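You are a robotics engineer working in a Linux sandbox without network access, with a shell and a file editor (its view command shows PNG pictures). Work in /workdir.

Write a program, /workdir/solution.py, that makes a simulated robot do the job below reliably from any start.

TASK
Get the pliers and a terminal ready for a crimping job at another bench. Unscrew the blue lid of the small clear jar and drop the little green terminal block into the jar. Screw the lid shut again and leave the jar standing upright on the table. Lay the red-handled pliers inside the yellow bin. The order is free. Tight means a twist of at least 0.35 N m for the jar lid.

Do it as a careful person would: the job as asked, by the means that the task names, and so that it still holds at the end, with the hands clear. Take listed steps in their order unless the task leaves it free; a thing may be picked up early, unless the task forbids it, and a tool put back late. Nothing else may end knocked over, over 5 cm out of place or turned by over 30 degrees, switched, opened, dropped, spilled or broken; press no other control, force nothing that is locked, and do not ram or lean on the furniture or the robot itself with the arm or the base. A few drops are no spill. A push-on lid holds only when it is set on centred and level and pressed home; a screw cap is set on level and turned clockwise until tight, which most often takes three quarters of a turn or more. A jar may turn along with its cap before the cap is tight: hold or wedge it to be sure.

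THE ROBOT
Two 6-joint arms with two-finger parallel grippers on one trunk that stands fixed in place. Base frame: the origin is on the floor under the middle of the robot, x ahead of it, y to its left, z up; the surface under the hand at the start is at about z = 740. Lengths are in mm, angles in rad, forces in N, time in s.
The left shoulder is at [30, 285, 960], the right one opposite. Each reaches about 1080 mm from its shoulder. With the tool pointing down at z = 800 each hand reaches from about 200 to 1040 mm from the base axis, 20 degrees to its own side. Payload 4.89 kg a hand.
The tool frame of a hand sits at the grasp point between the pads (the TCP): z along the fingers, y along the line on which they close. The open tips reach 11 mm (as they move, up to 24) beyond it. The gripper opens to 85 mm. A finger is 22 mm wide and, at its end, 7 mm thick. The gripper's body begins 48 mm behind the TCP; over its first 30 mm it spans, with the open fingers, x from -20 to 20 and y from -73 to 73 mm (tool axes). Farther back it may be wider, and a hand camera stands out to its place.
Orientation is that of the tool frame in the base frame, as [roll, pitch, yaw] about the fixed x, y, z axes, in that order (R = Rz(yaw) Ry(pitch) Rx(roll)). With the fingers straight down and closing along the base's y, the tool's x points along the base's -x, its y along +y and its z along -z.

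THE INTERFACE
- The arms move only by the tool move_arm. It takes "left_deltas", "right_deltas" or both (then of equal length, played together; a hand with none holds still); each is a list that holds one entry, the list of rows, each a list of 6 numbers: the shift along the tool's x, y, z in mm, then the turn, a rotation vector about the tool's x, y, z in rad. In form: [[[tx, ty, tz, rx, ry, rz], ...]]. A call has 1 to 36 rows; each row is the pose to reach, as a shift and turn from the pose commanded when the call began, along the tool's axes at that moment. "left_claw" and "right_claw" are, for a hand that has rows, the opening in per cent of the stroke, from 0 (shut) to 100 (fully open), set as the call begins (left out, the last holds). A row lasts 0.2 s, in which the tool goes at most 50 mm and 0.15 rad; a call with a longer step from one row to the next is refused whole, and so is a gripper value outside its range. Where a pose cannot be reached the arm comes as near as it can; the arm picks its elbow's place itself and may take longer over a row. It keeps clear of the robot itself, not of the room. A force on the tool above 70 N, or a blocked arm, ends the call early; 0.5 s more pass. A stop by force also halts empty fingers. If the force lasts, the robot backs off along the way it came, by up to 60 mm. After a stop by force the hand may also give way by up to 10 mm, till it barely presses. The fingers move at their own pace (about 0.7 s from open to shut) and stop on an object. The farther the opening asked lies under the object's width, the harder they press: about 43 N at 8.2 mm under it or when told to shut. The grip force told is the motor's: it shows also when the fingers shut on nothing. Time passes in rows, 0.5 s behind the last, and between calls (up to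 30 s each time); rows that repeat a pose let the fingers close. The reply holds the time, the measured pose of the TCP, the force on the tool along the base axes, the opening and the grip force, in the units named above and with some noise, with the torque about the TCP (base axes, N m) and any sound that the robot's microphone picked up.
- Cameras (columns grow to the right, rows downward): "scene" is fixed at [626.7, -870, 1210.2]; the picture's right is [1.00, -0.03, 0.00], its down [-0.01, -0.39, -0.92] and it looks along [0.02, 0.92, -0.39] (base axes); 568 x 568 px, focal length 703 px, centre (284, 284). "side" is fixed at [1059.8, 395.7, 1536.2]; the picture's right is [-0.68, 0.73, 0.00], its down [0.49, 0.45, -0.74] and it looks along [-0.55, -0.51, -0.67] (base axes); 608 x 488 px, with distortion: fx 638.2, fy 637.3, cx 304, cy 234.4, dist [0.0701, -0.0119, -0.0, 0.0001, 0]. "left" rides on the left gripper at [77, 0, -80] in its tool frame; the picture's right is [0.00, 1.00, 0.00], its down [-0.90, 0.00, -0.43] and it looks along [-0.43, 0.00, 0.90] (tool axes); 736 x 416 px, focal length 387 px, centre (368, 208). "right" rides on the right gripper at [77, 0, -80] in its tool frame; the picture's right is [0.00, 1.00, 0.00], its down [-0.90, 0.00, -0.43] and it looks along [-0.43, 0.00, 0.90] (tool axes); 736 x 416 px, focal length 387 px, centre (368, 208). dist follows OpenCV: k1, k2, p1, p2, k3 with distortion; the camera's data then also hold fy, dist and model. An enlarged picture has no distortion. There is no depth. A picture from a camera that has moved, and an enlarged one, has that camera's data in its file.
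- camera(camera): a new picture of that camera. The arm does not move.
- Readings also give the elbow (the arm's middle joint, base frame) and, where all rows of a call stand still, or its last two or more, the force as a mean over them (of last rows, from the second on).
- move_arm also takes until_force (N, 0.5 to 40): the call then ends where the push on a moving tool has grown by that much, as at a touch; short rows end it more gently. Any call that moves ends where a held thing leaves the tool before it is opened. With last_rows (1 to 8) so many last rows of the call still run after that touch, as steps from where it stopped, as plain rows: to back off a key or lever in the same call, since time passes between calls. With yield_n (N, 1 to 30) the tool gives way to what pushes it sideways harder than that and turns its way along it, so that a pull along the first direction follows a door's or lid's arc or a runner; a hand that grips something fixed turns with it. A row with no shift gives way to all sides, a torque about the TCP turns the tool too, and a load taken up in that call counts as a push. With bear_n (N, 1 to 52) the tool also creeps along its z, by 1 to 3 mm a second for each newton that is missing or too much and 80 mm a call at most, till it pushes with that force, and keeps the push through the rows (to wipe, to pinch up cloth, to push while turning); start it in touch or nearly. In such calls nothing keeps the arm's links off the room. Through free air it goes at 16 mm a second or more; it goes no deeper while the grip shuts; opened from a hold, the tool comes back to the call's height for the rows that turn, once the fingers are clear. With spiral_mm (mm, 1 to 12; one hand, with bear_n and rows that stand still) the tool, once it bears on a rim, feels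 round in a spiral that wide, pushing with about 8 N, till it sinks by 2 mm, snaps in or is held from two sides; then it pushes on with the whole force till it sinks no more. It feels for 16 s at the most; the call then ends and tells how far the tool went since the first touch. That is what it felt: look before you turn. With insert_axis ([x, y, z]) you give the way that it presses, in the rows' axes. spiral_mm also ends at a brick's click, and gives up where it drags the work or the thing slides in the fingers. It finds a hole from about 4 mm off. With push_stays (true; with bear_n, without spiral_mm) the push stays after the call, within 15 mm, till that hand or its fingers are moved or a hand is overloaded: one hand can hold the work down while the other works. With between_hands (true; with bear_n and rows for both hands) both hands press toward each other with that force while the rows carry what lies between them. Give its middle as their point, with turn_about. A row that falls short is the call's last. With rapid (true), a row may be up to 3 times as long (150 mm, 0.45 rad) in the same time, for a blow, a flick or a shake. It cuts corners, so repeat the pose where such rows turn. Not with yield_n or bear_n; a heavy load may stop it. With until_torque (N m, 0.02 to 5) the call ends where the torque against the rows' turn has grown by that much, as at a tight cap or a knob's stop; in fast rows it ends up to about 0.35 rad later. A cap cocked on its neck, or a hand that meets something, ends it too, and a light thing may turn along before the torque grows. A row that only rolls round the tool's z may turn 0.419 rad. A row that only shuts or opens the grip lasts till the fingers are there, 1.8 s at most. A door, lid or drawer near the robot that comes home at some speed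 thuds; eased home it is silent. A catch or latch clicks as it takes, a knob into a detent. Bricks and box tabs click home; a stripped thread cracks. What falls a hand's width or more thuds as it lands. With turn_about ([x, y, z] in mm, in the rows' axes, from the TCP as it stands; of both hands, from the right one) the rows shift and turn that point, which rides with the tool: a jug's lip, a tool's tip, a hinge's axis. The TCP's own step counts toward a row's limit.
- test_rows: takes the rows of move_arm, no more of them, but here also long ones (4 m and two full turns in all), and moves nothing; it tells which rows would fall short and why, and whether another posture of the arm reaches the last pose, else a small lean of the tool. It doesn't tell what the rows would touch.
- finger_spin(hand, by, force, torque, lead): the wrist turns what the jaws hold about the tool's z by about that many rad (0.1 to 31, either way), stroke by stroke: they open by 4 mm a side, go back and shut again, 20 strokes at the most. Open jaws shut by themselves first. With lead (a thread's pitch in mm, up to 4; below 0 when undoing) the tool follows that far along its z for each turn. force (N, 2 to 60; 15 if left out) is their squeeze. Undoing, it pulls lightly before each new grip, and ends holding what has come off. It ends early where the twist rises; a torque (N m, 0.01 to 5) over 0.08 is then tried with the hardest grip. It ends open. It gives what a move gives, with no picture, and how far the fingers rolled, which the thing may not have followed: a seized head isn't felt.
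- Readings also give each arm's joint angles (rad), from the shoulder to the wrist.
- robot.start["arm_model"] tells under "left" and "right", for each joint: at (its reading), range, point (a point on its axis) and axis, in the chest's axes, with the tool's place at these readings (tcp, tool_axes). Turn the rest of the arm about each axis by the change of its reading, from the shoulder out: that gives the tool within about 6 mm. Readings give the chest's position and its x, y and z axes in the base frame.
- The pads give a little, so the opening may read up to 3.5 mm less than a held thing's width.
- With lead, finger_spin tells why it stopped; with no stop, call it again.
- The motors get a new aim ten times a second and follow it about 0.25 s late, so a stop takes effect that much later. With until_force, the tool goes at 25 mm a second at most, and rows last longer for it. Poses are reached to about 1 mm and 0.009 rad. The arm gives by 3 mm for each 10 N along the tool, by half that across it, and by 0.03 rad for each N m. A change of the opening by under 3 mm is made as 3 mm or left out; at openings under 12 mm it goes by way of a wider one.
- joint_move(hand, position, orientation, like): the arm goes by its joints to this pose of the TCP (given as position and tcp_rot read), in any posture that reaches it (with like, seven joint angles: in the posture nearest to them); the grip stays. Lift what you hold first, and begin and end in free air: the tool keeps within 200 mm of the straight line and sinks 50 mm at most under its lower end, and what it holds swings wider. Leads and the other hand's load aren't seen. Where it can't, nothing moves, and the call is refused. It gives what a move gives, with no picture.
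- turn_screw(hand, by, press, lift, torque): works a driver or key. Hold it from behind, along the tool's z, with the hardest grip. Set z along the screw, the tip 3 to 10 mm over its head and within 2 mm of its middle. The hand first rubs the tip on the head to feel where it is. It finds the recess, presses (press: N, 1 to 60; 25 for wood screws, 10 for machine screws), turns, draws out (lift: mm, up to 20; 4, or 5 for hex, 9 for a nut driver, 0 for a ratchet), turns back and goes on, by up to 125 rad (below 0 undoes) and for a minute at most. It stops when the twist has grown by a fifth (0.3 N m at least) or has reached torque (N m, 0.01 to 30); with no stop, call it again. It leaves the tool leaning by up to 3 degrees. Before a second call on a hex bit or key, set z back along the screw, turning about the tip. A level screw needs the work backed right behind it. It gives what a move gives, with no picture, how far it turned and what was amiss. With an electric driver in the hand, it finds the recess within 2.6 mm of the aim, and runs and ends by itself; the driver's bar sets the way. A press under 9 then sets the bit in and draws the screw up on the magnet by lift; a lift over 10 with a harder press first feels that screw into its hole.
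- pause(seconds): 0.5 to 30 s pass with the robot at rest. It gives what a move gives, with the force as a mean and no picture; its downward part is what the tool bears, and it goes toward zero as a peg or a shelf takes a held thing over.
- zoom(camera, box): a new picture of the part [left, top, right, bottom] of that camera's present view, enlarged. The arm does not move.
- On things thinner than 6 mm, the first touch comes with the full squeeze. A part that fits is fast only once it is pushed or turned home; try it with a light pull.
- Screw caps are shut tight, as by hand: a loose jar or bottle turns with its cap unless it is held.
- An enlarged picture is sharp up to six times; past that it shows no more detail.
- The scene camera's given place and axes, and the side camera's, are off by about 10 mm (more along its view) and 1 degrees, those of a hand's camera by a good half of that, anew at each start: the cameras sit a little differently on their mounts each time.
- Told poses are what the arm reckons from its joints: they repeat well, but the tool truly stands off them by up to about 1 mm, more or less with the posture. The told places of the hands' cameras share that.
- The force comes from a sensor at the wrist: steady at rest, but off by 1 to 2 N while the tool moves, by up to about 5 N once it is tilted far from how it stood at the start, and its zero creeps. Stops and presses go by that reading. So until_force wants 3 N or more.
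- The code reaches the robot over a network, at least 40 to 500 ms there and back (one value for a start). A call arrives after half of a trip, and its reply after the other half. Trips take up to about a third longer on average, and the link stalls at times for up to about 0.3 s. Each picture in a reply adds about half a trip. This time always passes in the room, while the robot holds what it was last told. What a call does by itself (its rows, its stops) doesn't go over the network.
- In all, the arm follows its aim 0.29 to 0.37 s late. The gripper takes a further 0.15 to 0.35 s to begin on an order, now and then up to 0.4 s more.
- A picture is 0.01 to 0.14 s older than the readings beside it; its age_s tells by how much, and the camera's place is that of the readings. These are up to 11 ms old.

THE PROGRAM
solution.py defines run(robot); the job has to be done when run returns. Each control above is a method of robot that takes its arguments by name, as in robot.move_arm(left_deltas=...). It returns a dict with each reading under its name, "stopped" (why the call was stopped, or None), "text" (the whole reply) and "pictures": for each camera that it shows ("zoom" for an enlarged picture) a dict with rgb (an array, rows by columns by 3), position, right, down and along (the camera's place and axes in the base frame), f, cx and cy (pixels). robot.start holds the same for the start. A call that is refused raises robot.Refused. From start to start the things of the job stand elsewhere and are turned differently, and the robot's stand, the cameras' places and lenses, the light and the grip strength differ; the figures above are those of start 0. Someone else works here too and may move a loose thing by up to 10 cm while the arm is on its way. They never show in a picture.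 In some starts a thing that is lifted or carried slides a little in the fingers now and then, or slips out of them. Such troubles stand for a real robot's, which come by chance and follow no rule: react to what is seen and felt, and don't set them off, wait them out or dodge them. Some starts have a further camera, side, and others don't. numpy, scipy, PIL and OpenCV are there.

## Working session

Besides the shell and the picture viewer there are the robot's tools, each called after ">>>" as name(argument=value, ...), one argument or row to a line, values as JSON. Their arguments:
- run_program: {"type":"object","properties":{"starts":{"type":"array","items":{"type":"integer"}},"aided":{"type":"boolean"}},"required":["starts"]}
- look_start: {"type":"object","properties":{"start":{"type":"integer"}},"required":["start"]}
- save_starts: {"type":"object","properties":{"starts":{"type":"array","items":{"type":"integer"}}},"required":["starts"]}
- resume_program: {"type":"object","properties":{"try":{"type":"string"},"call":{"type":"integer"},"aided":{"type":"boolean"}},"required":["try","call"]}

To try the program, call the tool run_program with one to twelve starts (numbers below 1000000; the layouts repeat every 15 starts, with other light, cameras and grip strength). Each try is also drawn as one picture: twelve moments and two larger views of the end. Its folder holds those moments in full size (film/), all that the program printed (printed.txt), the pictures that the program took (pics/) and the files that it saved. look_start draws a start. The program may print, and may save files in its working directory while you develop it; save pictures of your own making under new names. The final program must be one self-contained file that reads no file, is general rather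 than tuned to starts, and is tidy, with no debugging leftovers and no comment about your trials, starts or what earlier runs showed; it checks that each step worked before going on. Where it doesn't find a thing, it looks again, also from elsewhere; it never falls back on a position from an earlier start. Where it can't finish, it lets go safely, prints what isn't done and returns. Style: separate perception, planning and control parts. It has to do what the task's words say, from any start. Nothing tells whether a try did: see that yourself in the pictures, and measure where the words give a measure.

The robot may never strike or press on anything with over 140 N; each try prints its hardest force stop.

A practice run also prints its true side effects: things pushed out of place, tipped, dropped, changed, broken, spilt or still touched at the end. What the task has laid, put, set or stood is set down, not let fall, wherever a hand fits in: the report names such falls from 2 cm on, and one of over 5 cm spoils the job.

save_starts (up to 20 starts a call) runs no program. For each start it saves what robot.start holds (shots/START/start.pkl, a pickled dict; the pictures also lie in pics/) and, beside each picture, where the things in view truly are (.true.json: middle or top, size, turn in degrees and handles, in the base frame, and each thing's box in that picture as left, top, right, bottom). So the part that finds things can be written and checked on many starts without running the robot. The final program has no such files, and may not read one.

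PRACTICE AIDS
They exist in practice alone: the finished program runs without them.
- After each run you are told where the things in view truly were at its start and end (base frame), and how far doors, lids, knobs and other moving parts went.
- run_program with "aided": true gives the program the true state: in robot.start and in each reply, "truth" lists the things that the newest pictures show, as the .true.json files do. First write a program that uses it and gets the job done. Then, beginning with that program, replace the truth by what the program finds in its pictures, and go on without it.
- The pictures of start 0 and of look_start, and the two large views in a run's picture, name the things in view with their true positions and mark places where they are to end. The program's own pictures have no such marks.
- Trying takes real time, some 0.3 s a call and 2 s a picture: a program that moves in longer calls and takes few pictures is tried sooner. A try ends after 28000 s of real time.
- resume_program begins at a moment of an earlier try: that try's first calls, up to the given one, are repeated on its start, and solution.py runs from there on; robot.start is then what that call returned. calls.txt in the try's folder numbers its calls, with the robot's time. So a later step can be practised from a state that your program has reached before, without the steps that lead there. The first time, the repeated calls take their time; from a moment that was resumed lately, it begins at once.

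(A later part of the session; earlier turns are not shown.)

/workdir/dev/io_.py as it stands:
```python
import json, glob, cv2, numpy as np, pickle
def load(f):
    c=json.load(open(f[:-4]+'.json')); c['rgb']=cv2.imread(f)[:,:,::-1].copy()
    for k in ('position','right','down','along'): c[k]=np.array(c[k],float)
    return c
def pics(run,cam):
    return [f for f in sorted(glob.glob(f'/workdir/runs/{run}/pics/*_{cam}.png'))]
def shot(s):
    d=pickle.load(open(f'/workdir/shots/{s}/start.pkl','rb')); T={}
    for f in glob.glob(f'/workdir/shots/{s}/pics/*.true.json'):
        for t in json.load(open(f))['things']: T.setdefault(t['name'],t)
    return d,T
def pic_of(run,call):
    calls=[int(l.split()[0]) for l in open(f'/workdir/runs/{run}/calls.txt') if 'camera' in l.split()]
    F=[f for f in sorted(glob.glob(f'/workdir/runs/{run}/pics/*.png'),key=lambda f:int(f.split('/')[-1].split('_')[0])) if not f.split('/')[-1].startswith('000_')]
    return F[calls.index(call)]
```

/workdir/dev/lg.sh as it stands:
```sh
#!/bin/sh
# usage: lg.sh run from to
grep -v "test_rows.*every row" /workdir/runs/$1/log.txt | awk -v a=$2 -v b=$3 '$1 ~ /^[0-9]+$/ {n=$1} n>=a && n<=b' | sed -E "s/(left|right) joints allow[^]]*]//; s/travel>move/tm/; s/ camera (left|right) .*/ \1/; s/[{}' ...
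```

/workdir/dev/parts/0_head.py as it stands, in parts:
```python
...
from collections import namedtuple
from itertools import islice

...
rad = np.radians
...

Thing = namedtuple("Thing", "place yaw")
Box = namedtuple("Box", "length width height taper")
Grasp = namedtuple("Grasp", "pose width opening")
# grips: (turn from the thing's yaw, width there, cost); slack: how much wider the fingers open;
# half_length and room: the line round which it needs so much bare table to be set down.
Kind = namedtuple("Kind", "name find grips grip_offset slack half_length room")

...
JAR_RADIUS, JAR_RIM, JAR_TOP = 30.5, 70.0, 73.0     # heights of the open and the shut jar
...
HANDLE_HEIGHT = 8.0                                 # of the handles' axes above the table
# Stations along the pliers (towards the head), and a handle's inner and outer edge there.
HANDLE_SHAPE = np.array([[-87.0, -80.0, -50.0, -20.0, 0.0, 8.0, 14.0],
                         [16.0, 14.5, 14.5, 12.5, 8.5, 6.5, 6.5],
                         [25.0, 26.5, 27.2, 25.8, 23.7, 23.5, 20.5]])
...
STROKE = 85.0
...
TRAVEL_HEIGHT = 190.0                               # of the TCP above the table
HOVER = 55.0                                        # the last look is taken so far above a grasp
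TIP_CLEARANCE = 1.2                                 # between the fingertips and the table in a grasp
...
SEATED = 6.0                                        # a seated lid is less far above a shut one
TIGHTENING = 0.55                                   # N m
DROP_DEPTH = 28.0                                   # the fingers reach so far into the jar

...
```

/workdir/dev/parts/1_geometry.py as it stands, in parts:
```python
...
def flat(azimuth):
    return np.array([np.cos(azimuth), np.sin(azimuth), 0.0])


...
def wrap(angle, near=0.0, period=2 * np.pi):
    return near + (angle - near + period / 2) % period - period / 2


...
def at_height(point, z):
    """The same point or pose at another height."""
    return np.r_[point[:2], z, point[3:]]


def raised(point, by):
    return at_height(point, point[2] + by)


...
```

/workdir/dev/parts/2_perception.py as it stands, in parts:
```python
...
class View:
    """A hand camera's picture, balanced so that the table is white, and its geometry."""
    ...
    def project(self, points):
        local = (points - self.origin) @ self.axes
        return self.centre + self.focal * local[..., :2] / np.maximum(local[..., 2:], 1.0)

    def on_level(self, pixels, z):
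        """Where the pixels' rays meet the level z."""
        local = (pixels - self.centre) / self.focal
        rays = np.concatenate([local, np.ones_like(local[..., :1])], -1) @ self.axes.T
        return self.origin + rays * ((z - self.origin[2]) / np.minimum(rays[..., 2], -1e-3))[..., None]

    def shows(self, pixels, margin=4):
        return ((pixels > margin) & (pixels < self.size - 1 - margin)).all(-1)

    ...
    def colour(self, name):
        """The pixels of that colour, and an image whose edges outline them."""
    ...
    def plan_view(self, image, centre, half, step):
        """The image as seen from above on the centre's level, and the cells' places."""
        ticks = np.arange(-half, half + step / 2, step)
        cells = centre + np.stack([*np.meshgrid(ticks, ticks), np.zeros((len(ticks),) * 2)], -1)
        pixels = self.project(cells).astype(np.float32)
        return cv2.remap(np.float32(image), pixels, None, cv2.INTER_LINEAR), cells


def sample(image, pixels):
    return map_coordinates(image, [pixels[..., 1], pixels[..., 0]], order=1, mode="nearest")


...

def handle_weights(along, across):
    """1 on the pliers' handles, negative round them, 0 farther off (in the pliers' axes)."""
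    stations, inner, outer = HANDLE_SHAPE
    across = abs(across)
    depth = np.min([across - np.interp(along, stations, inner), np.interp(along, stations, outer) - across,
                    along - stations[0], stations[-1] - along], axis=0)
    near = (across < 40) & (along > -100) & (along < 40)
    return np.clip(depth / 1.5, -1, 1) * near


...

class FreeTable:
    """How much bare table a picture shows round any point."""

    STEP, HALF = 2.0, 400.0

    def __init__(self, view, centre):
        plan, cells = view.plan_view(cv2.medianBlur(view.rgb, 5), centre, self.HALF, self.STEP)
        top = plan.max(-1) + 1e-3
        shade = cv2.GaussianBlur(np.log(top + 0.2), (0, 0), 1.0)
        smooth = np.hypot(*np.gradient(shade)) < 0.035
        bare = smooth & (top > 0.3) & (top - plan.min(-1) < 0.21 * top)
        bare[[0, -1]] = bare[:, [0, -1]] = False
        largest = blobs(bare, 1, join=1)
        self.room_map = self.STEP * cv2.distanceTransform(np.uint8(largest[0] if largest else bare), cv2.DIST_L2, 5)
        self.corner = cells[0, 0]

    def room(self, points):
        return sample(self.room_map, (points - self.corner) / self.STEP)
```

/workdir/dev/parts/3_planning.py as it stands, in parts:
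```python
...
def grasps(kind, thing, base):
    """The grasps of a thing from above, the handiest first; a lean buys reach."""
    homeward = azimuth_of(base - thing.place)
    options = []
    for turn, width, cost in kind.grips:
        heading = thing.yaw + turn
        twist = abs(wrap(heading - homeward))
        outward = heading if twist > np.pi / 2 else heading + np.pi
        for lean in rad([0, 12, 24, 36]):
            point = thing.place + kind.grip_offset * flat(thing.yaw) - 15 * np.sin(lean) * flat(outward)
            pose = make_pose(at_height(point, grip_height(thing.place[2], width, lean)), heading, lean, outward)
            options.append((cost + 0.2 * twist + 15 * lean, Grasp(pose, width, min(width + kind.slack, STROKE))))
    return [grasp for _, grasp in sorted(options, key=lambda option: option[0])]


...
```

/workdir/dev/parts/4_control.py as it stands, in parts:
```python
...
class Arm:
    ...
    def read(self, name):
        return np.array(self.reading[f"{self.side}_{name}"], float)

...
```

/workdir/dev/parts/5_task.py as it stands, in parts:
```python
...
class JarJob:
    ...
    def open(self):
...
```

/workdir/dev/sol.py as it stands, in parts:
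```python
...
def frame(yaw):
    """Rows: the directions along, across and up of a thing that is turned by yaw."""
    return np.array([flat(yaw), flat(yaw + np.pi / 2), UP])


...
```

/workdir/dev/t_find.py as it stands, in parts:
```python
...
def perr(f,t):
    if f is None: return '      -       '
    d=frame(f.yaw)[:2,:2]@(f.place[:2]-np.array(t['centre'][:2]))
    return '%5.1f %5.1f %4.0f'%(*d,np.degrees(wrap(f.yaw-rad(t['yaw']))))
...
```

```bash
cd /workdir; dev/lg.sh 011_start2 125 260 190 | grep -v "fall short"
```

```text
125 step>hold>look right
 = find_lid ([649.93, -0.92,815.11]),yaw=0.0)
126 step>hold right t=227.2 [650.4,-7.0,844.3] h=97.1 l=72.1 F=[-1.5,0.6,-0.4] T=[-0.05,0.03,-0.16] gap=85.2 
127 step>hold>lower right force: 5 t=231.2 [650.7,-6.9,779.3] h=97.1 l=72.1 F=[-1.3,0.0,-0.2] T=[-0.06,0.03,-0.13] gap=85.2 
128 step>hold>grip right right_claw: 0.0 t=233.7 [650.7,-7.0,779.5] h=97.1 l=72.1 F=[-1.0,0.5,0.0] T=[-0.1,0.03,-0.1] gap=59.2 
130 choose_spot>look_at>travel left left_claw: 100.0 t=238.3 [567.0,-28.0,1035.5] h=138.5 l=22.1 F=[0.7,1.4,-0.2] T=[-0.14,0.13,0.11] gap=85.2 
131 choose_spot>look_at>look left
133 step>open>travel left left_claw: 100.0 t=244.0 [650.7,-0.5,877.1] h=60.3 l=0.2 F=[-0.6,0.3,0.6] T=[-0.05,-0.09,0.0] gap=85.2 
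134 open>see_lid>look left
 = find_lid ([650.54, 0.81,815.13]),yaw=0.0)
135 step>open left t=246.0 [650.6,1.2,859.7] h=60.3 l=0.2 F=[-0.9,0.0,1.5] T=[-0.01,-0.13,-0.01] gap=85.2 
136 step>open>lower left force: 5 t=248.8 [650.6,1.3,824.5] h=60.3 l=0.2 F=[-0.9,0.4,1.0] T=[-0.05,-0.13,0.0] gap=85.2 
137 open>see_lid>look left
 = find_lid ([650.51, 0.69,814.14]),yaw=0.0)
138 open>unscrew>grip left left_claw: 0.0 t=252.1 [650.6,1.3,824.8] h=60.3 l=0.2 F=[-0.7,0.6,1.2] T=[-0.09,-0.08,0.0] gap=60.4 
139 step>open>unscrew left t=255.9 [649.6,0.7,825.6] h=134.1 l=0.2 F=[-4.1,1.1,3.4] T=[-0.07,-0.02,-0.08] gap=60.4 
140 open>unscrew>grip left left_claw: 88.23 t=258.6 [649.2,0.7,825.7] h=134.1 l=0.2 F=[-0.8,0.5,0.2] T=[-0.06,-0.1,-0.01] gap=75.6 
141 step>open>unscrew left t=260.9 [650.4,1.3,824.4] h=60.5 l=0.3 F=[-0.8,0.7,0.9] T=[-0.1,-0.11,-0.01] gap=75.6 
142 open>unscrew>grip left left_claw: 0.0 t=262.9 [650.5,1.3,824.6] h=60.5 l=0.3 F=[-0.5,0.7,0.9] T=[-0.13,-0.08,-0.01] gap=60.0 
143 step>open>unscrew left t=266.7 [649.8,0.9,825.4] h=134.5 l=0.3 F=[-4.1,-0.5,1.1] T=[0.04,0.02,-0.09] gap=60.0 
144 open>unscrew>grip left left_claw: 88.23 t=268.6 [650.8,1.2,825.6] h=134.5 l=0.3 F=[-0.4,-0.2,0.1] T=[0.03,-0.04,-0.02] gap=74.8 
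145 unscrew>see_lid>look left
 = find_lid ([649.16, 0.7 ,815.96]),yaw=0.0)
146 step>open>unscrew left t=271.4 [649.2,0.8,824.8] h=60.3 l=0.3 F=[-0.7,0.5,0.7] T=[-0.07,-0.11,-0.01] gap=74.8 
147 open>unscrew>grip left left_claw: 0.0 t=273.9 [649.4,0.4,825.6] h=60.3 l=0.4 F=[1.9,0.6,2.7] T=[-0.13,-0.25,-0.01] gap=60.4 
148 step>open>unscrew left t=277.7 [649.6,0.5,826.4] h=134.2 l=0.3 F=[0.2,-0.2,2.7] T=[-0.02,-0.04,-0.07] gap=60.4 
149 open>unscrew>grip left left_claw: 88.23 t=279.5 [649.5,0.6,826.2] h=134.2 l=0.3 F=[-0.1,0.6,0.5] T=[-0.08,-0.01,-0.01] gap=75.2 
150 step>open>unscrew left t=281.7 [649.4,0.6,825.9] h=60.4 l=0.1 F=[0.1,1.2,0.8] T=[-0.17,0.02,-0.02] gap=75.2 
151 open>unscrew>grip left left_claw: 0.0 t=284.4 [649.8,0.7,826.4] h=60.4 l=0.2 F=[0.7,-0.1,3.0] T=[-0.12,-0.05,-0.03] gap=60.8 
152 step>open>unscrew left t=288.3 [649.7,0.6,827.1] h=134.4 l=0.2 F=[0.4,0.3,0.3] T=[-0.15,-0.02,-0.02] gap=60.8 
153 open>unscrew>grip left left_claw: 88.23 t=290.3 [649.7,0.6,827.1] h=134.3 l=0.2 F=[0.0,0.7,0.1] T=[-0.1,0.01,-0.03] gap=75.6 
154 step>open>unscrew left t=292.5 [649.7,0.6,827.0] h=60.4 l=0.2 F=[0.2,0.6,0.0] T=[-0.09,0.03,-0.02] gap=75.6 
155 open>unscrew>grip left left_claw: 0.0 t=295.3 [649.9,0.4,827.3] h=60.5 l=0.3 F=[0.2,0.0,2.6] T=[-0.05,-0.03,-0.03] gap=61.2 
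156 step>open>unscrew left t=299.1 [649.9,0.6,827.3] h=134.2 l=0.4 F=[-0.4,-0.6,3.7] T=[0.05,-0.15,-0.04] gap=61.2 
157 step>open left t=301.3 [648.7,1.0,844.5] h=134.1 l=0.3 F=[-0.8,0.3,-0.6] T=[-0.04,-0.13,-0.03] gap=61.2 
158 step>open left force: 6 t=303.6 [639.7,-0.8,844.4] h=134.1 l=0.3 F=[-0.4,1.0,0.3] T=[-0.15,-0.06,-0.01] gap=61.2 
159 set_down>carry>travel left t=307.5 [510.0,-4.9,930.5] h=-142.7 l=0.2 F=[0.2,-0.3,0.4] T=[0.04,0.02,0.0] gap=30.4 heard: thud stopped in row 16 (left hand): the held thing left the tool; 
 >>> Trouble: the left arm was stopped on its way (stopped in row 16 (left hand): the held thing left the tool; the commanded pose is now the measured one).
160 clear_hands>set_down>lower left force: 4.0 t=315.1 [510.8,-5.7,776.2] h=-142.7 l=0.2 F=[0.4,0.4,1.1] T=[-0.07,0.05,0.0] gap=0.0 stopped in row 17 (left hand): the force on the tool chang
161 clear_hands>grip left left_claw: 16.47 t=316.9 [510.7,-5.7,776.6] h=-142.7 l=0.2 F=[-0.1,0.9,2.1] T=[-0.11,0.03,0.0] gap=14.0 
162 clear_hands>rise left t=319.8 [509.7,-5.1,929.8] h=-142.7 l=0.2 F=[-0.6,0.2,0.4] T=[-0.03,-0.08,-0.03] gap=14.0 
164 review>look_at>travel left left_claw: 100.0 t=325.5 [656.2,-52.0,927.2] h=97.5 l=21.7 F=[0.4,1.1,0.5] T=[-0.13,0.05,0.06] gap=85.2 
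165 review>look_at>look left
 = find_lid None
167 confirm>look_at>travel left left_claw: 100.0 t=329.1 [554.0,-151.0,936.5] h=130.6 l=21.9 F=[1.0,0.4,0.8] T=[-0.04,0.13,0.08] gap=85.2 
168 confirm>look_at>look left
 = find_terminal ([ 519.17,-110.03, 739.94]),yaw=(1.55))
171 pick>hover>travel left left_claw: 32.94 t=334.0 [520.0,-109.7,889.5] h=89.0 l=0.2 F=[0.0,0.1,0.5] T=[-0.01,0.0,0.0] gap=28.1 
172 pick>hover>lower left force: 6 t=338.2 [519.2,-109.9,820.9] h=89.0 l=0.2 F=[-0.1,0.2,0.4] T=[-0.01,-0.03,0.01] gap=28.1 
173 pick>hover>look left
 = find_terminal ([ 519.57,-110.15, 739.94]),yaw=(1.55))
175 take>pick>hover left t=340.7 [519.2,-109.9,821.0] h=89.0 l=0.2 F=[0.2,0.2,0.5] T=[-0.01,0.03,0.0] gap=28.1 
176 take>pick>lower left force: 4.0 t=345.3 [519.7,-110.1,764.0] h=89.0 l=0.1 F=[-0.1,0.2,0.6] T=[-0.05,0.0,0.0] gap=28.1 stopped in row 14 (left hand): the force on the tool changed by as m
177 fill>take>pick left t=346.7 [519.9,-110.0,766.3] h=89.0 l=0.2 F=[-0.7,0.1,0.2] T=[-0.02,-0.11,0.0] gap=28.1 
178 take>pick>grip left left_claw: 0.0 t=348.6 [519.9,-110.0,766.4] h=89.0 l=0.2 F=[-0.8,0.0,0.3] T=[0.0,-0.12,0.0] gap=8.0 
179 take>pick>rise left t=351.1 [519.3,-110.0,930.2] h=89.0 l=0.2 F=[-0.4,0.2,0.4] T=[-0.02,-0.06,-0.01] gap=0.0 heard: thud stopped in row 9 (left hand): the held thing left the tool; the c
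 >>> Trouble: the terminal block slipped out of the fingers.
180 clear_hands>grip left left_claw: 16.47 t=352.9 [519.4,-110.0,930.3] h=89.0 l=0.2 F=[-0.3,0.0,0.2] T=[0.01,-0.04,-0.02] gap=14.0 
182 review>look_at>travel left left_claw: 100.0 t=355.9 [656.0,-52.1,927.9] h=97.4 l=22.1 F=[1.4,1.3,0.7] T=[-0.17,0.19,0.11] gap=85.2 
183 review>look_at>look left
 = find_lid None
185 confirm>look_at>travel left left_claw: 100.0 t=359.6 [554.2,-150.5,935.7] h=130.8 l=21.9 F=[0.7,1.0,0.3] T=[-0.11,0.1,0.09] gap=85.2 
186 confirm>look_at>look left
 = find_terminal ([ 519.47,-109.93, 739.94]),yaw=(1.55))
189 pick>hover>travel left left_claw: 32.94 t=364.4 [519.4,-110.2,889.8] h=89.2 l=0.1 F=[-0.5,0.0,0.9] T=[0.01,-0.07,0.0] gap=27.6 
190 pick>hover>lower left force: 6 t=368.6 [520.1,-109.6,820.7] h=89.2 l=0.1 F=[-0.7,0.5,0.4] T=[-0.08,-0.09,-0.01] gap=27.6 
191 pick>hover>look left
 = find_terminal ([ 519.81,-110.57, 739.94]),yaw=(1.52))
193 take>pick>hover left t=371.2 [519.4,-110.6,820.6] h=87.6 l=0.1 F=[-0.3,0.9,1.2] T=[-0.13,-0.03,-0.01] gap=27.6 
194 take>pick>lower left force: 4.0 t=375.8 [520.2,-110.8,764.1] h=87.6 l=0.1 F=[-0.6,0.5,0.6] T=[-0.1,-0.07,0.0] gap=28.1 stopped in row 14 (left hand): the force on the tool changed by as 
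195 fill>take>pick left t=377.2 [520.0,-110.9,766.0] h=87.6 l=0.1 F=[-0.3,0.3,-0.3] T=[-0.03,-0.03,0.01] gap=28.1 
196 take>pick>grip left left_claw: 0.0 t=379.2 [520.0,-110.9,766.0] h=87.6 l=0.1 F=[-0.2,0.0,-0.2] T=[0.01,-0.04,0.0] gap=8.0 
197 take>pick>rise left t=382.1 [519.1,-110.7,929.9] h=87.6 l=0.1 F=[-0.7,0.0,0.5] T=[0.01,-0.1,-0.03] gap=8.0 
198 fill>carry>travel left t=385.7 [649.3,0.9,869.9] h=147.2 l=0.4 F=[-0.5,0.1,0.7] T=[-0.02,-0.07,0.0] gap=8.0 
199 step>fill>lower left force: 4.0 t=389.7 [649.3,0.2,806.6] h=147.2 l=0.4 F=[-0.6,0.4,0.8] T=[-0.05,-0.08,0.0] gap=8.0 
200 step>fill>grip left left_claw: 17.64 t=391.5 [649.3,0.2,806.7] h=147.2 l=0.4 F=[-0.7,0.6,1.1] T=[-0.09,-0.1,0.0] gap=14.8 
201 step>fill>rise left t=393.9 [648.7,0.4,929.9] h=147.2 l=0.4 F=[-0.5,0.4,-0.8] T=[-0.05,-0.06,-0.03] gap=14.8 
203 review>look_at>travel left left_claw: 100.0 t=397.9 [655.3,-52.5,926.8] h=97.2 l=22.1 F=[1.0,1.1,0.7] T=[-0.16,0.14,0.09] gap=85.2 
204 review>look_at>look left
 = find_lid None
206 confirm>look_at>travel left left_claw: 100.0 t=402.1 [549.9,-42.7,936.0] h=136.5 l=21.8 F=[0.6,1.0,-0.1] T=[-0.08,0.11,0.07] gap=85.2 
207 confirm>look_at>look left
 = find_lid ([511.84, 5.93,753.43]),yaw=0.0)
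210 pick>hover>travel left left_claw: 95.29 t=406.3 [512.2,6.2,889.8] h=120.0 l=0.2 F=[-0.5,-0.3,0.2] T=[0.05,-0.08,-0.01] gap=81.2 
211 pick>hover>lower left force: 6 t=410.8 [512.4,6.0,814.6] h=120.0 l=0.2 F=[-0.5,0.2,0.6] T=[-0.03,-0.08,-0.01] gap=81.2 
212 pick>hover>look left
 = find_lid ([511.89, 5.84,752.19]),yaw=0.0)
214 take>pick>hover left t=413.2 [511.5,5.9,815.0] h=120.0 l=0.2 F=[-0.3,0.5,0.6] T=[-0.06,-0.06,-0.01] gap=81.2 
215 take>pick>lower left force: 4.0 t=417.9 [511.9,5.9,752.8] h=120.0 l=0.1 F=[-0.5,0.0,2.2] T=[0.02,-0.05,0.0] gap=81.2 stopped in row 15 (left hand): the force on the tool changed by as mu
216 close>take>pick left t=419.3 [511.7,5.8,760.1] h=120.0 l=0.2 F=[-1.0,0.0,0.0] T=[-0.01,-0.14,-0.03] gap=81.2 
217 take>pick>grip left left_claw: 0.0 t=422.0 [511.8,5.8,760.1] h=120.0 l=0.2 F=[-0.8,0.2,0.2] T=[-0.03,-0.1,-0.01] gap=60.0 
218 take>pick>rise left t=424.9 [511.2,5.9,929.9] h=120.0 l=0.2 F=[-0.7,0.7,-0.3] T=[-0.09,-0.11,-0.02] gap=60.0 
219 seat_lid>carry>travel left t=427.7 [648.2,1.0,853.3] h=134.3 l=0.4 F=[-0.4,0.5,0.2] T=[-0.08,-0.06,-0.01] gap=60.0 
220 seat_lid>see_lid>look left
 = find_lid ([647.61, 1.19,849.58]),yaw=0.0)
 >>> Trouble: the lid has slid too far in the fingers.
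221 clear_hands>rise left t=430.3 [648.5,0.7,930.6] h=134.3 l=0.4 F=[-0.1,0.5,-0.5] T=[-0.07,-0.01,-0.03] gap=60.0 
222 set_down>carry>travel left t=432.5 [512.3,5.7,929.6] h=120.1 l=0.3 F=[-0.1,0.2,0.0] T=[-0.02,-0.02,-0.01] gap=60.0 
223 clear_hands>set_down>lower left force: 4.0 t=441.8 [512.8,5.4,759.6] h=120.1 l=0.3 F=[-0.7,0.2,2.2] T=[-0.05,-0.08,0.0] gap=60.0 stopped in row 27 (left hand): the force on the tool chan
224 clear_hands>set_down>grip left left_claw: 83.52 t=443.7 [512.8,5.4,759.7] h=120.1 l=0.3 F=[-0.9,0.1,1.2] T=[-0.02,-0.12,0.01] gap=70.8 
225 clear_hands>set_down>rise left t=446.6 [511.7,5.7,929.5] h=120.1 l=0.3 F=[-0.8,0.7,0.0] T=[-0.09,-0.11,-0.03] gap=70.8 
227 review>look_at>travel left left_claw: 100.0 t=450.0 [655.7,-52.4,926.9] h=97.5 l=22.0 F=[1.3,1.4,0.9] T=[-0.2,0.18,0.11] gap=84.8 
228 review>look_at>look left
 = find_lid None
230 confirm>look_at>travel left left_claw: 100.0 t=454.2 [551.4,-30.0,936.2] h=137.3 l=21.8 F=[0.7,0.4,-0.4] T=[0.02,0.13,0.06] gap=84.8 
231 confirm>look_at>look left
 = find_lid ([512.84, 5.46,753.8 ]),yaw=0.0)
234 pick>hover>travel left left_claw: 95.29 t=458.4 [513.3,4.9,890.1] h=120.0 l=0.3 F=[-0.6,0.3,0.5] T=[-0.04,-0.08,-0.01] gap=80.8 
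235 pick>hover>lower left force: 6 t=462.9 [513.3,6.2,814.5] h=120.0 l=0.2 F=[-0.7,0.4,0.5] T=[-0.07,-0.1,-0.01] gap=80.8 
236 pick>hover>look left
 = find_lid ([512.81, 5.52,752.33]),yaw=0.0)
238 take>pick>hover left t=465.3 [512.7,5.2,814.8] h=120.0 l=0.2 F=[-0.1,0.9,0.4] T=[-0.13,0.0,-0.01] gap=80.8 
239 take>pick>lower left force: 4.0 t=470.0 [513.1,4.7,753.1] h=120.0 l=0.1 F=[-0.5,1.2,1.6] T=[-0.15,-0.04,-0.02] gap=81.2 stopped in row 14 (left hand): the force on the tool changed by as
240 close>take>pick left t=471.4 [512.8,5.0,759.8] h=120.0 l=0.2 F=[-0.7,0.7,0.4] T=[-0.11,-0.1,-0.03] gap=80.8 
241 take>pick>grip left left_claw: 0.0 t=474.3 [512.8,5.0,760.0] h=120.0 l=0.3 F=[-0.6,0.8,0.6] T=[-0.1,-0.09,-0.03] gap=60.0 
242 take>pick>rise left t=477.1 [511.8,5.2,929.9] h=120.0 l=0.2 F=[-0.6,0.3,-0.3] T=[-0.02,-0.06,-0.01] gap=60.0 
243 seat_lid>carry>travel left t=480.0 [649.1,0.4,853.5] h=134.4 l=0.2 F=[-0.4,0.3,0.7] T=[-0.05,-0.06,0.0] gap=60.0 
244 seat_lid>see_lid>look left
 = find_lid ([648.36, 1.23,843.05]),yaw=0.0)
245 step>close>seat_lid left t=482.0 [650.0,0.0,840.7] h=134.4 l=0.1 F=[-0.8,0.5,1.6] T=[-0.07,-0.12,-0.01] gap=60.0 
246 close>seat_lid>lower left force: 6 t=485.4 [649.9,-0.3,828.2] h=134.4 l=0.1 F=[-0.5,0.6,1.7] T=[-0.06,-0.07,0.0] gap=60.0 stopped in row 11 (left hand): the force on the tool changed by 
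247 close>screw_down>grip left left_claw: 88.23 t=487.3 [649.9,-0.3,828.2] h=134.4 l=0.1 F=[-0.8,0.3,0.9] T=[-0.04,-0.1,-0.01] gap=75.2 
248 step>close>screw_down left t=488.7 [649.5,0.9,826.1] h=134.4 l=0.1 F=[-0.1,0.7,1.1] T=[-0.09,-0.04,-0.02] gap=75.2 
249 close>screw_down>grip left left_claw: 0.0 t=491.2 [649.2,0.6,826.3] h=134.3 l=0.1 F=[-0.7,0.5,2.8] T=[-0.08,-0.02,-0.01] gap=60.0 
250 step>close>screw_down left torque: 0.55 t=497.7 [649.7,0.6,825.6] h=60.3 l=0.2 F=[3.2,0.6,3.6] T=[-0.04,0.02,0.06] gap=60.0 
251 close>screw_down>grip left left_claw: 88.23 t=499.5 [649.4,0.7,825.1] h=60.3 l=0.2 F=[-0.3,0.4,0.9] T=[-0.04,-0.03,-0.01] gap=75.2 
252 step>close>screw_down left t=501.7 [649.4,0.7,825.1] h=134.2 l=0.2 F=[-0.5,0.4,0.5] T=[-0.06,-0.08,-0.01] gap=75.2 
253 close>screw_down>grip left left_claw: 0.0 t=504.4 [649.3,0.6,825.3] h=134.2 l=0.1 F=[-0.6,0.2,0.3] T=[-0.06,-0.05,-0.01] gap=60.4 
254 step>close>screw_down left torque: 0.55 t=510.9 [649.7,0.7,824.3] h=60.6 l=0.5 F=[2.9,0.8,0.5] T=[-0.09,-0.11,0.05] gap=60.4 
255 close>screw_down>grip left left_claw: 88.23 t=512.7 [649.4,0.6,824.1] h=60.3 l=0.2 F=[-0.2,0.4,-0.2] T=[-0.04,-0.02,-0.02] gap=75.2 
256 step>close>screw_down left t=515.0 [649.4,0.6,824.1] h=134.5 l=0.3 F=[-0.5,0.8,1.0] T=[-0.1,-0.08,-0.01] gap=75.2 
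257 close>screw_down>grip left left_claw: 0.0 t=517.7 [649.3,0.5,824.4] h=134.4 l=0.2 F=[-0.8,0.5,1.0] T=[-0.07,-0.11,-0.02] gap=60.8 
258 step>close>screw_down left torque: 0.55 t=524.1 [649.9,0.8,823.7] h=60.4 l=0.4 F=[2.9,-0.5,0.3] T=[0.09,-0.12,0.05] gap=60.8 
259 close>screw_down>grip left left_claw: 88.23 t=525.9 [649.7,0.8,823.5] h=60.4 l=0.3 F=[-0.4,0.2,1.2] T=[-0.03,-0.06,0.0] gap=75.6 
260 step>close>screw_down left t=528.2 [649.8,0.8,823.6] h=134.3 l=0.4 F=[-0.5,0.5,0.5] T=[-0.08,-0.06,-0.02] gap=75.6 
```

```bash
cd /workdir; dev/lg.sh 011_start9 222 260 170 | grep -v "fall short" | grep -v "look right\|look left"; echo ...; dev/lg.sh 011_start9 305 345 170 | grep -v "fall short"| grep -v "look right\|look left"; dev/lg.sh 011_start9 380 420 250 | grep -v "fall short" | tail -14
```

```text
226 choose_spot>look_at>travel right right_claw: 100.0 t=377.5 [618.8,-27.4,1037.8] h=-145.0 l=22.1 F=[-1.1,1.1,0.9] T=[-0.1,-0.18,0.08] gap=85.1 
235 pick>hover>travel right right_claw: 41.17 t=384.2 [895.0,-21.4,888.1] h=-159.2 l=11.8 F=[0.6,-0.8,0.4] T=[0.09,0.1,0.03] gap=35.3 
236 pick>hover>lower right force: 6 t=388.3 [894.7,-20.8,822.0] h=-159.2 l=11.8 F=[1.1,-0.2,0.5] T=[0.02,0.18,0.01] gap=35.3 
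 = find_terminal ([897.58,-20.03,739.48]),yaw=(1.78))
245 bring_near>pick>hover right t=393.4 [894.7,-20.6,822.1] h=-167.9 l=11.8 F=[0.8,0.0,1.1] T=[-0.02,0.16,0.01] gap=35.3 
246 bring_near>pick>lower right force: 4.0 t=398.2 [894.4,-19.8,764.0] h=-167.7 l=11.8 F=[0.5,-0.2,1.2] T=[0.01,0.09,0.02] gap=35.3 stopped in row 14 (right hand): the fo
247 step>bring_near>pick right t=399.6 [894.6,-19.8,766.3] h=-167.7 l=11.8 F=[0.2,0.2,0.3] T=[-0.04,0.04,-0.02] gap=35.3 
248 bring_near>pick>grip right right_claw: 0.0 t=401.6 [894.5,-19.8,766.2] h=-167.7 l=11.8 F=[0.1,-0.3,0.3] T=[0.04,0.02,0.0] gap=15.6 
249 bring_near>pick>rise right t=404.4 [894.8,-20.7,930.4] h=-167.7 l=11.8 F=[0.6,-0.5,-0.1] T=[0.07,0.08,0.01] gap=15.2 
251 set_down>carry>travel right t=407.8 [567.5,-60.3,930.8] h=-180.0 l=11.7 F=[0.6,-0.1,1.2] T=[0.02,0.14,0.0] gap=15.2 
252 bring_near>set_down>lower right force: 4.0 t=412.7 [567.6,-60.6,828.1] h=-179.9 l=11.8 F=[1.5,0.1,1.4] T=[-0.02,0.24,0.0] gap=0.0 stopped in row 11 (right hand): the 
 >>> Trouble: the terminal block slipped out of the fingers.
253 clear_hands>grip right right_claw: 16.47 t=414.5 [567.5,-60.6,828.3] h=-179.9 l=11.9 F=[1.6,0.2,1.3] T=[-0.02,0.24,-0.01] gap=14.1 
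254 clear_hands>rise right t=416.7 [567.6,-60.9,930.3] h=-179.9 l=11.9 F=[0.3,-0.1,0.9] T=[0.02,0.07,-0.02] gap=14.1 
256 confirm>look_at>travel right right_claw: 100.0 t=420.3 [611.8,-29.6,935.9] h=-144.6 l=22.1 F=[-0.8,0.9,1.1] T=[-0.07,-0.18,0.07] gap=85.1 
 = find_terminal ([504.23,-59.88,739.48]),yaw=(2.33))
260 choose_spot>look_at>travel right right_claw: 100.0 t=423.9 [617.2,-27.1,1036.5] h=-144.6 l=22.0 F=[-1.2,0.8,1.0] T=[-0.07,-0.21,0.06] gap=85.1 
...
305 open>unscrew>grip left left_claw: 88.23 t=522.1 [701.6,49.8,824.3] h=135.1 l=0.2 F=[0.7,-0.2,-1.7] T=[0.02,0.1,-0.02] gap=75.2 
 = find_lid ([701.05, 50.44,815.3 ]),yaw=0.0)
307 step>open>unscrew left t=525.0 [701.7,49.8,824.3] h=61.1 l=0.1 F=[0.1,0.0,-0.5] T=[0.0,-0.01,-0.02] gap=75.2 
308 open>unscrew>grip left left_claw: 0.0 t=527.4 [701.3,49.9,824.4] h=61.2 l=0.1 F=[-0.1,0.3,-0.9] T=[0.05,0.07,-0.02] gap=60.4 
309 step>open>unscrew left t=531.2 [701.7,50.7,825.4] h=135.2 l=0.1 F=[0.6,0.1,-1.6] T=[0.0,0.0,-0.07] gap=60.4 
310 open>unscrew>grip left left_claw: 88.23 t=533.0 [701.7,50.7,825.4] h=135.2 l=0.1 F=[0.2,0.0,-1.6] T=[-0.01,0.01,-0.02] gap=75.6 
311 step>open>unscrew left t=535.2 [701.6,50.6,825.4] h=61.0 l=0.3 F=[0.9,0.3,-1.1] T=[-0.04,0.13,-0.02] gap=75.6 
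312 open>unscrew>grip left left_claw: 0.0 t=537.6 [701.2,50.7,825.5] h=61.0 l=0.1 F=[0.7,0.3,1.0] T=[0.04,0.22,-0.03] gap=60.8 
313 step>open>unscrew left t=541.4 [701.1,50.6,826.0] h=135.2 l=0.1 F=[0.9,-0.3,-1.5] T=[0.04,0.11,0.0] gap=60.8 
314 open>unscrew>grip left left_claw: 88.23 t=543.2 [701.1,50.5,825.9] h=135.2 l=0.1 F=[0.9,-0.3,-1.8] T=[0.05,0.14,0.0] gap=74.9 
315 step>open>unscrew left t=545.4 [701.0,50.5,826.0] h=61.3 l=0.5 F=[0.9,-0.3,-1.3] T=[0.05,0.12,-0.02] gap=74.9 
316 open>unscrew>grip left left_claw: 0.0 t=547.8 [701.1,50.4,826.1] h=61.3 l=0.5 F=[0.8,-0.5,1.5] T=[0.1,0.17,-0.02] gap=61.2 
317 step>open>unscrew left t=551.6 [701.3,50.4,826.1] h=135.0 l=0.1 F=[0.4,-0.7,-0.3] T=[0.14,0.07,-0.01] gap=61.2 
318 step>open left t=553.8 [701.2,50.4,843.7] h=135.0 l=0.1 F=[-0.5,-0.8,-1.0] T=[0.12,-0.09,-0.03] gap=61.2 
319 step>open left force: 6 t=556.0 [691.4,48.9,843.4] h=135.0 l=0.1 F=[0.7,0.2,-1.5] T=[0.01,0.09,0.01] gap=61.2 
320 set_down>carry>travel left t=558.6 [576.0,60.4,928.7] h=138.4 l=0.4 F=[0.1,-0.8,-0.1] T=[0.13,0.03,0.0] gap=60.8 
321 open>set_down>lower left force: 4.0 t=567.6 [577.1,59.8,761.6] h=138.4 l=0.4 F=[0.9,-0.5,-0.6] T=[0.07,0.13,-0.01] gap=60.8 stopped in row 25 (left hand): the force o
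322 open>set_down>grip left left_claw: 84.47 t=569.4 [577.1,59.7,761.6] h=138.4 l=0.4 F=[1.0,-0.4,-0.4] T=[0.07,0.13,-0.01] gap=71.8 
323 open>set_down>rise left t=572.2 [576.2,59.9,930.2] h=138.4 l=0.4 F=[0.5,0.0,-1.1] T=[0.0,0.03,-0.02] gap=71.8 
325 confirm>look_at>travel left left_claw: 100.0 t=574.8 [609.0,-98.2,936.7] h=136.5 l=21.9 F=[-0.6,0.5,-3.5] T=[0.07,0.04,-0.03] gap=84.7 
 = find_terminal ([569.71,-60.29,739.48]),yaw=(1.55))
329 pick>hover>travel left left_claw: 32.94 t=580.0 [570.2,-60.7,889.2] h=88.8 l=0.1 F=[0.8,-0.3,-0.5] T=[0.05,0.12,0.01] gap=28.1 
330 pick>hover>lower left force: 6 t=584.1 [570.3,-60.3,820.7] h=88.8 l=0.1 F=[0.7,0.3,-0.7] T=[-0.03,0.1,0.01] gap=28.1 
 = find_terminal ([569.92,-60.45,739.48]),yaw=(1.67))
333 take>pick>hover left t=586.8 [570.2,-60.0,819.6] h=95.8 l=0.1 F=[1.1,-0.1,-1.8] T=[0.05,0.16,0.0] gap=28.1 
334 take>pick>lower left force: 4.0 t=591.2 [570.3,-59.7,763.6] h=95.8 l=0.1 F=[0.3,-0.2,0.1] T=[0.04,0.05,0.0] gap=28.5 stopped in row 13 (left hand): the force on the t
335 fill>take>pick left t=592.6 [570.0,-59.9,765.9] h=95.8 l=0.1 F=[0.5,-0.6,-1.5] T=[0.1,0.06,0.0] gap=28.5 
336 take>pick>grip left left_claw: 0.0 t=594.5 [570.0,-59.9,765.9] h=96.3 l=0.1 F=[0.5,-0.1,-1.6] T=[0.03,0.05,0.01] gap=9.9 
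337 take>pick>rise left t=596.1 [570.2,-59.9,838.7] h=96.3 l=0.2 F=[0.0,-0.6,-1.8] T=[0.12,-0.02,-0.03] gap=0.0 stopped in row 5 (left hand): the held thing left the tool
 >>> Trouble: the terminal block slipped out of the fingers.
338 clear_hands>grip left left_claw: 16.47 t=598.0 [570.3,-59.9,838.5] h=96.3 l=0.1 F=[0.1,-0.8,-2.0] T=[0.14,-0.02,-0.04] gap=14.1 
339 clear_hands>rise left t=600.2 [569.8,-59.5,929.1] h=96.3 l=0.2 F=[0.9,-0.2,-0.8] T=[0.04,0.11,-0.01] gap=14.1 
341 review>look_at>travel left left_claw: 100.0 t=603.2 [708.0,-1.6,926.3] h=98.5 l=21.9 F=[-0.6,-0.9,-2.4] T=[0.24,-0.09,-0.07] gap=84.7 
 = find_lid None
344 confirm>look_at>travel left left_claw: 100.0 t=607.4 [609.9,-96.5,936.3] h=137.0 l=21.8 F=[0.3,-0.6,-2.8] T=[0.19,0.17,-0.05] gap=84.7 
 = find_terminal ([569.69,-60.45,739.48]),yaw=(1.68))
 >>> twist 0.39
399 close>screw_down>grip left left_claw: 100.0 t=733.4 [701.3,50.2,822.8] h=94.5 l=0.1 F=[0.2,0.1,-0.8] T=[0.0,0.03,0.01] gap=85.1 
400 step>close>screw_down left t=735.0 [701.3,50.2,822.8] h=61.7 l=0.1 F=[-0.1,0.2,-1.4] T=[-0.02,-0.01,-0.02] gap=85.1 
401 screw_down>see_lid>look left
 = find_lid ([701.83, 50.16,813.74]),yaw=0.0)
 >>> proud 0.45
402 close>screw_down>rise left t=738.0 [701.1,50.3,929.6] h=61.8 l=0.1 F=[-0.8,0.3,-1.1] T=[-0.02,-0.12,0.0] gap=85.1 
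403 release>park>travel left t=742.5 [425.5,537.5,1099.0] h=-179.4 l=0.0 F=[-0.2,-0.1,-0.7] T=[0.03,-0.06,0.02] gap=85.1 
404 release>park>travel left t=744.0 [429.8,540.2,1100.0] h=-180.0 l=0.1 F=[-0.7,0.1,-1.4] T=[-0.01,-0.12,0.01] gap=85.1 
405 release>grip right right_claw: 100.0 t=745.8 [702.9,41.5,778.4] h=97.3 l=71.5 F=[1.6,0.0,-0.8] T=[0.07,0.08,0.26] gap=85.1 
406 release>rise right t=748.4 [702.4,42.9,930.4] h=97.3 l=71.5 F=[1.9,0.8,-2.2] T=[0.19,0.11,0.31] gap=85.1 
407 park>travel right t=753.8 [421.1,-534.0,1104.3] h=179.1 l=0.4 F=[0.5,0.5,1.1] T=[-0.08,0.07,-0.01] gap=85.1 
408 park>travel right t=755.4 [430.5,-540.5,1099.8] h=-179.9 l=0.1 F=[0.7,0.1,1.2] T=[-0.03,0.12,0.0] gap=85.1 
 >>> False True True
```

```bash
cd /workdir/dev; cat > t_piv.py <<'E'
from io_ import *; from sol import *
np.set_printoptions(precision=1,suppress=True,linewidth=200)
m=np.array([ 4.15,  2.42, -2.66,  7.8 ,  1.92, 12.83])
out=[]
for c,T in ((81,Thing(np.array([896.28,-105.12,740]),-0.04)),(99,Thing(np.array([906.37,-101.61,740]),-0.10)),(126,Thing(np.array([849,-109,740.]),rad(-30))),(132,Thing(np.array([849,-109,740.]),rad(-30)))):
    v=View(load(pic_of('011_start9',c)),m)
    al,ac=np.meshgrid(np.arange(-110,110,.4),np.arange(70,-70,-.4))
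    P=T.place+np.stack([al,ac,al*0+9],-1)@frame(T.yaw)
    im=cv2.remap(v.rgb,v.project(P).astype(np.float32),None,cv2.INTER_LINEAR)
    im=np.uint8(np.clip(im*200,0,255))[:,:,::-1].copy()
    for x in range(-100,101,20): cv2.line(im,(int((x+110)/.4),0),(int((x+110)/.4),349),(0,200,0) if x else (255,0,0),1)
    for y in range(-60,61,20): cv2.line(im,(0,int((70-y)/.4)),(549,int((70-y)/.4)),(0,200,0) if y else (255,0,0),1)
    out.append(im)
cv2.imwrite('a.png',np.vstack([np.hstack(out[:2]),np.hstack(out[2:])]))
E
python3 t_piv.py
```

```text
(no output)
```

View /workdir/dev/a.png

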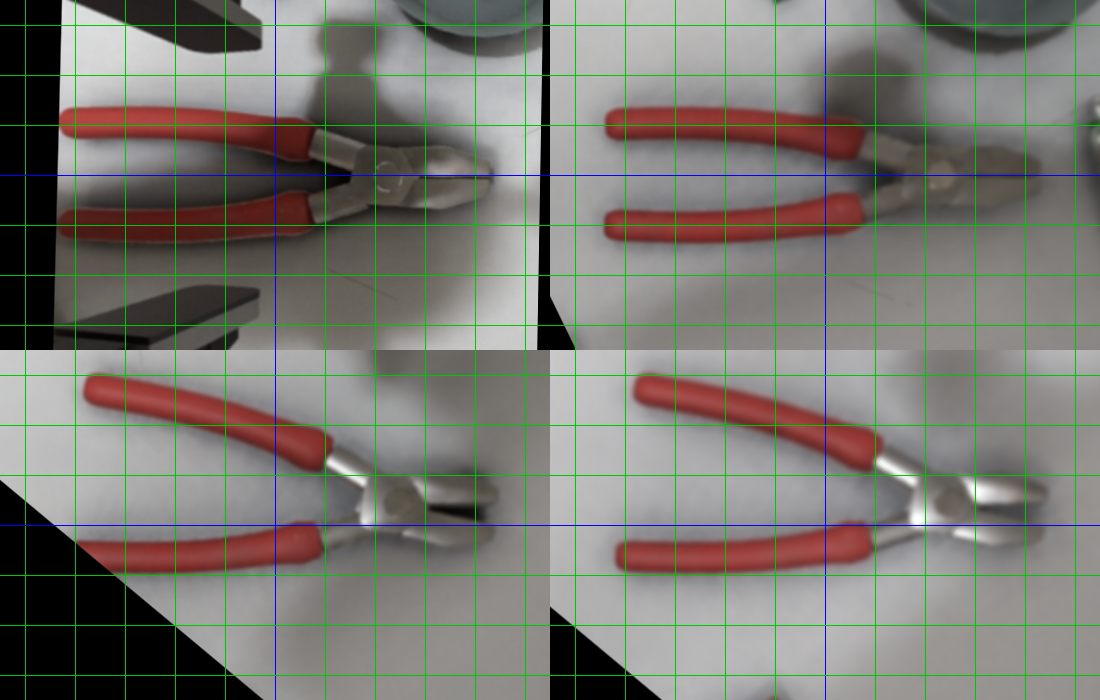

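```bash
cd /workdir/dev; cp -r parts parts_v1; python3 - <<'E'
import re
def sub(f,a,b,n=1):
    s=open('parts/'+f).read(); assert s.count(a)>=1,(f,a); assert n!=1 or s.count(a)==1,(f,a,s.count(a)); open('parts/'+f,'w').write(s.replace(a,b))
H,G,P,L,C,T='0_head.py','1_geometry.py','2_perception.py','3_planning.py','4_control.py','5_task.py'
sub(H,'''Thing = namedtuple("Thing", "place yaw")
''','''# spread: how much wider than usual the thing is at its grip, as pliers are that stand open.
Thing = namedtuple("Thing", "place yaw spread", defaults=[0.0])
''')
sub(H,'''Grasp = namedtuple("Grasp", "pose width opening")
''','''Grasp = namedtuple("Grasp", "pose width opening")
# origin: a pose that sets the thing down again; height: how high it is carried.
Load = namedtuple("Load", "arm kind origin height")
''')
sub(H,'''# Stations along the pliers''','''PIVOT = 46.0                                        # of the pliers, ahead of their middle
# Stations along the pliers''')
sub(H,'''HOVER = 55.0 ''','''HOP_HEIGHT, HOP_LENGTH = 112.0, 180.0               # the lid's short way to and from the jar
HOVER = 55.0 ''')
sub(H,'''TIGHTENING = 0.55                                   # N m
''','''TIGHTENING, PROOF = 0.55, 0.45                      # N m: turned with, and then read at rest
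''')
s=open('parts/'+P).read()
a=s.index('def handle_weights'); b=s.index('class FreeTable')
s=s[:a]+'''def handle_weights(along, across, splay):
    """1 on the pliers' handles, negative round them, 0 farther off (in the pliers' axes)."""
    stations, inner, outer = HANDLE_SHAPE
    shut = (along - PIVOT + 1j * abs(across)) * np.exp(1j * splay)
    along, across = shut.real + PIVOT, shut.imag
    depth = np.min([across - np.interp(along, stations, inner), np.interp(along, stations, outer) - across,
                    along - stations[0], stations[-1] - along], axis=0)
    near = (across < 40) & (along > -100) & (along < 40)
    return np.clip(depth / 1.5, -1, 1) * near


def match_handles(view, red, height):
    """Roughly the place, yaw and splay at which two handles cover the most red."""
    plan, cells = view.plan_view(red, view.on_level(view.centre, height), 460, 2.5)
    x, y = np.meshgrid(*[np.arange(-110, 111, 2.5)] * 2)
    matches = []
    for yaw, splay in product(np.arange(0, 2 * np.pi, rad(7.5)), rad([0, 5, 10, 15])):
        weights = handle_weights(x * np.cos(yaw) + y * np.sin(yaw), y * np.cos(yaw) - x * np.sin(yaw), splay)
        _, score, _, (col, row) = cv2.minMaxLoc(cv2.filter2D(plan, -1, np.float32(weights)))
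        matches.append((score, cells[row, col], yaw, splay))
    return max(matches, key=lambda match: match[0])[1:]


def find_pliers(view, level):
    """The pliers by their two red handles; the yaw points towards the head."""
    red = np.float32(view.colour("red")[0])
    if red.sum() < 150:
        return None
    place, yaw, splay = match_handles(view, red, level + HANDLE_HEIGHT)
    along, across = [grid.ravel() for grid in np.meshgrid(np.arange(-99, 40, 2.0), np.arange(-70, 71, 1.0))]
    local = np.c_[along, across, np.zeros_like(along)]

    def mismatch(p):
        weights = handle_weights(along, across, np.clip(p[3] / 100, -0.02, 0.4))
        pixels = view.project(at_height(p[:2], place[2]) + local @ frame(p[2] / 50))
        return -weights @ (sample(red, pixels) * view.shows(pixels, 0)) / weights[weights > 0].sum()

    starts = [np.r_[place[:2], 50 * yaw, 100 * splay], np.r_[(place - 73 * flat(yaw))[:2], 50 * (yaw + np.pi), 0]]
    fits = [minimize(mismatch, p, method="Nelder-Mead",
                     options=dict(initial_simplex=p + np.r_[np.zeros((1, 4)), 3 * np.eye(4)], xatol=0.1, fatol=1e-3))
            for p in starts]
    fit = min(fits, key=lambda f: f.fun)
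    if fit.fun > -0.55:
        return None
    return Thing(at_height(fit.x[:2], level), wrap(fit.x[2] / 50), 2 * (PIVOT + 7) * max(fit.x[3] / 100, 0))


def share_of_jar(view, colour, point):
    """How much of the jar's cross-section at that point has the colour, seen from above."""
    coloured, cells = view.plan_view(view.colour(colour)[0], point, JAR_RADIUS, 1.0)
    return coloured[np.linalg.norm(cells - point, axis=-1) < JAR_RADIUS - 2].mean()


def block_in_jar(view, foot):
    return share_of_jar(view, "green", raised(foot, 7)) > 0.014


def lid_on_jar(view, foot):
    return share_of_jar(view, "blue", raised(foot, JAR_TOP + 5)) > 0.3


'''+s[b:]
open('parts/'+P,'w').write(s)
sub(H,'from itertools import islice','from itertools import islice, product')
sub(L,'''            options.append((cost + 0.2 * twist + 15 * lean, Grasp(pose, width, min(width + kind.slack, STROKE))))''',
'''            opening = min(width + thing.spread + kind.slack, STROKE)
            options.append((cost + 0.2 * twist + 15 * lean, Grasp(pose, width, opening)))''')
E
./build.sh; cat > t_pl.py <<'E'
from io_ import *; from sol import *
import time
np.set_printoptions(precision=1,suppress=True,linewidth=200)
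m=np.array([ 4.15,  2.42, -2.66,  7.8 ,  1.92, 12.83])
for c in (65,81,99,115,126,132,135,139,143,149):
    v=View(load(pic_of('011_start9',c)),m); t=time.time(); r=find_pliers(v,740); print(c,r and (r.place,round(np.degrees(r.yaw),1),round(r.spread,1)),round(time.time()-t,2))
from t_find import perr
for s in range(15):
    d,T=shot(s); o=[]
    for h in ('right','left'):
        r=find_pliers(View(d['pictures'][h]),740); o.append(perr(r,T['pliers'])+(' %.1f'%r.spread if r else '    '))
    print(s,*o)
E
python3 t_pl.py
```

```text
65 (array([ 898. , -104.9,  740. ]), np.float64(-2.8), np.float64(0.0)) 5.18
81 (array([ 896.1, -105.1,  740. ]), np.float64(-2.9), np.float64(0.0)) 5.1
99 (array([ 906.6, -101.7,  740. ]), np.float64(-6.1), 0.0) 4.98
115 (array([ 859.8, -100.2,  740. ]), np.float64(-36.7), np.float64(10.8)) 4.98
126 (array([ 859.3, -100. ,  740. ]), np.float64(-36.1), np.float64(10.9)) 4.98
132 (array([858.6, -99.5, 740. ]), np.float64(-35.9), np.float64(11.2)) 4.31
135 (array([858.8, -99.7, 740. ]), np.float64(-35.8), np.float64(11.0)) 4.19
139 None 0.0
143 None 4.14
149 (array([858.2, -99.2, 740. ]), np.float64(-36.0), np.float64(11.0)) 4.17
0  -8.0  19.4    0 0.6  17.7  14.7    2 0.5
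1  -0.1  25.7    1 1.3   1.0   6.9    1 0.1
2   2.1   6.1    0 0.0       -           
3  -3.4  25.8   -0 1.1       -           
4   0.7  15.4    0 0.5       -           
5   6.5   8.8    2 0.2 -11.4  -4.2    1 0.0
6  -5.0   2.9    1 0.4  -1.4  19.2    2 0.5
7   1.5  13.4   -1 0.0       -           
8  -5.0  10.2    1 0.4       -           
9   4.7   5.7    1 0.0   7.3   1.0   -1 0.4
10   5.4   1.7    1 0.1 -13.2   9.2    2 0.0
11  -0.0   8.0    1 0.0   0.5   6.5    2 0.0
12   9.2   8.5   -1 0.1       -           
13   5.8  12.0   -1 0.2       -           
14  -1.5  10.7    0 0.5       -           
```

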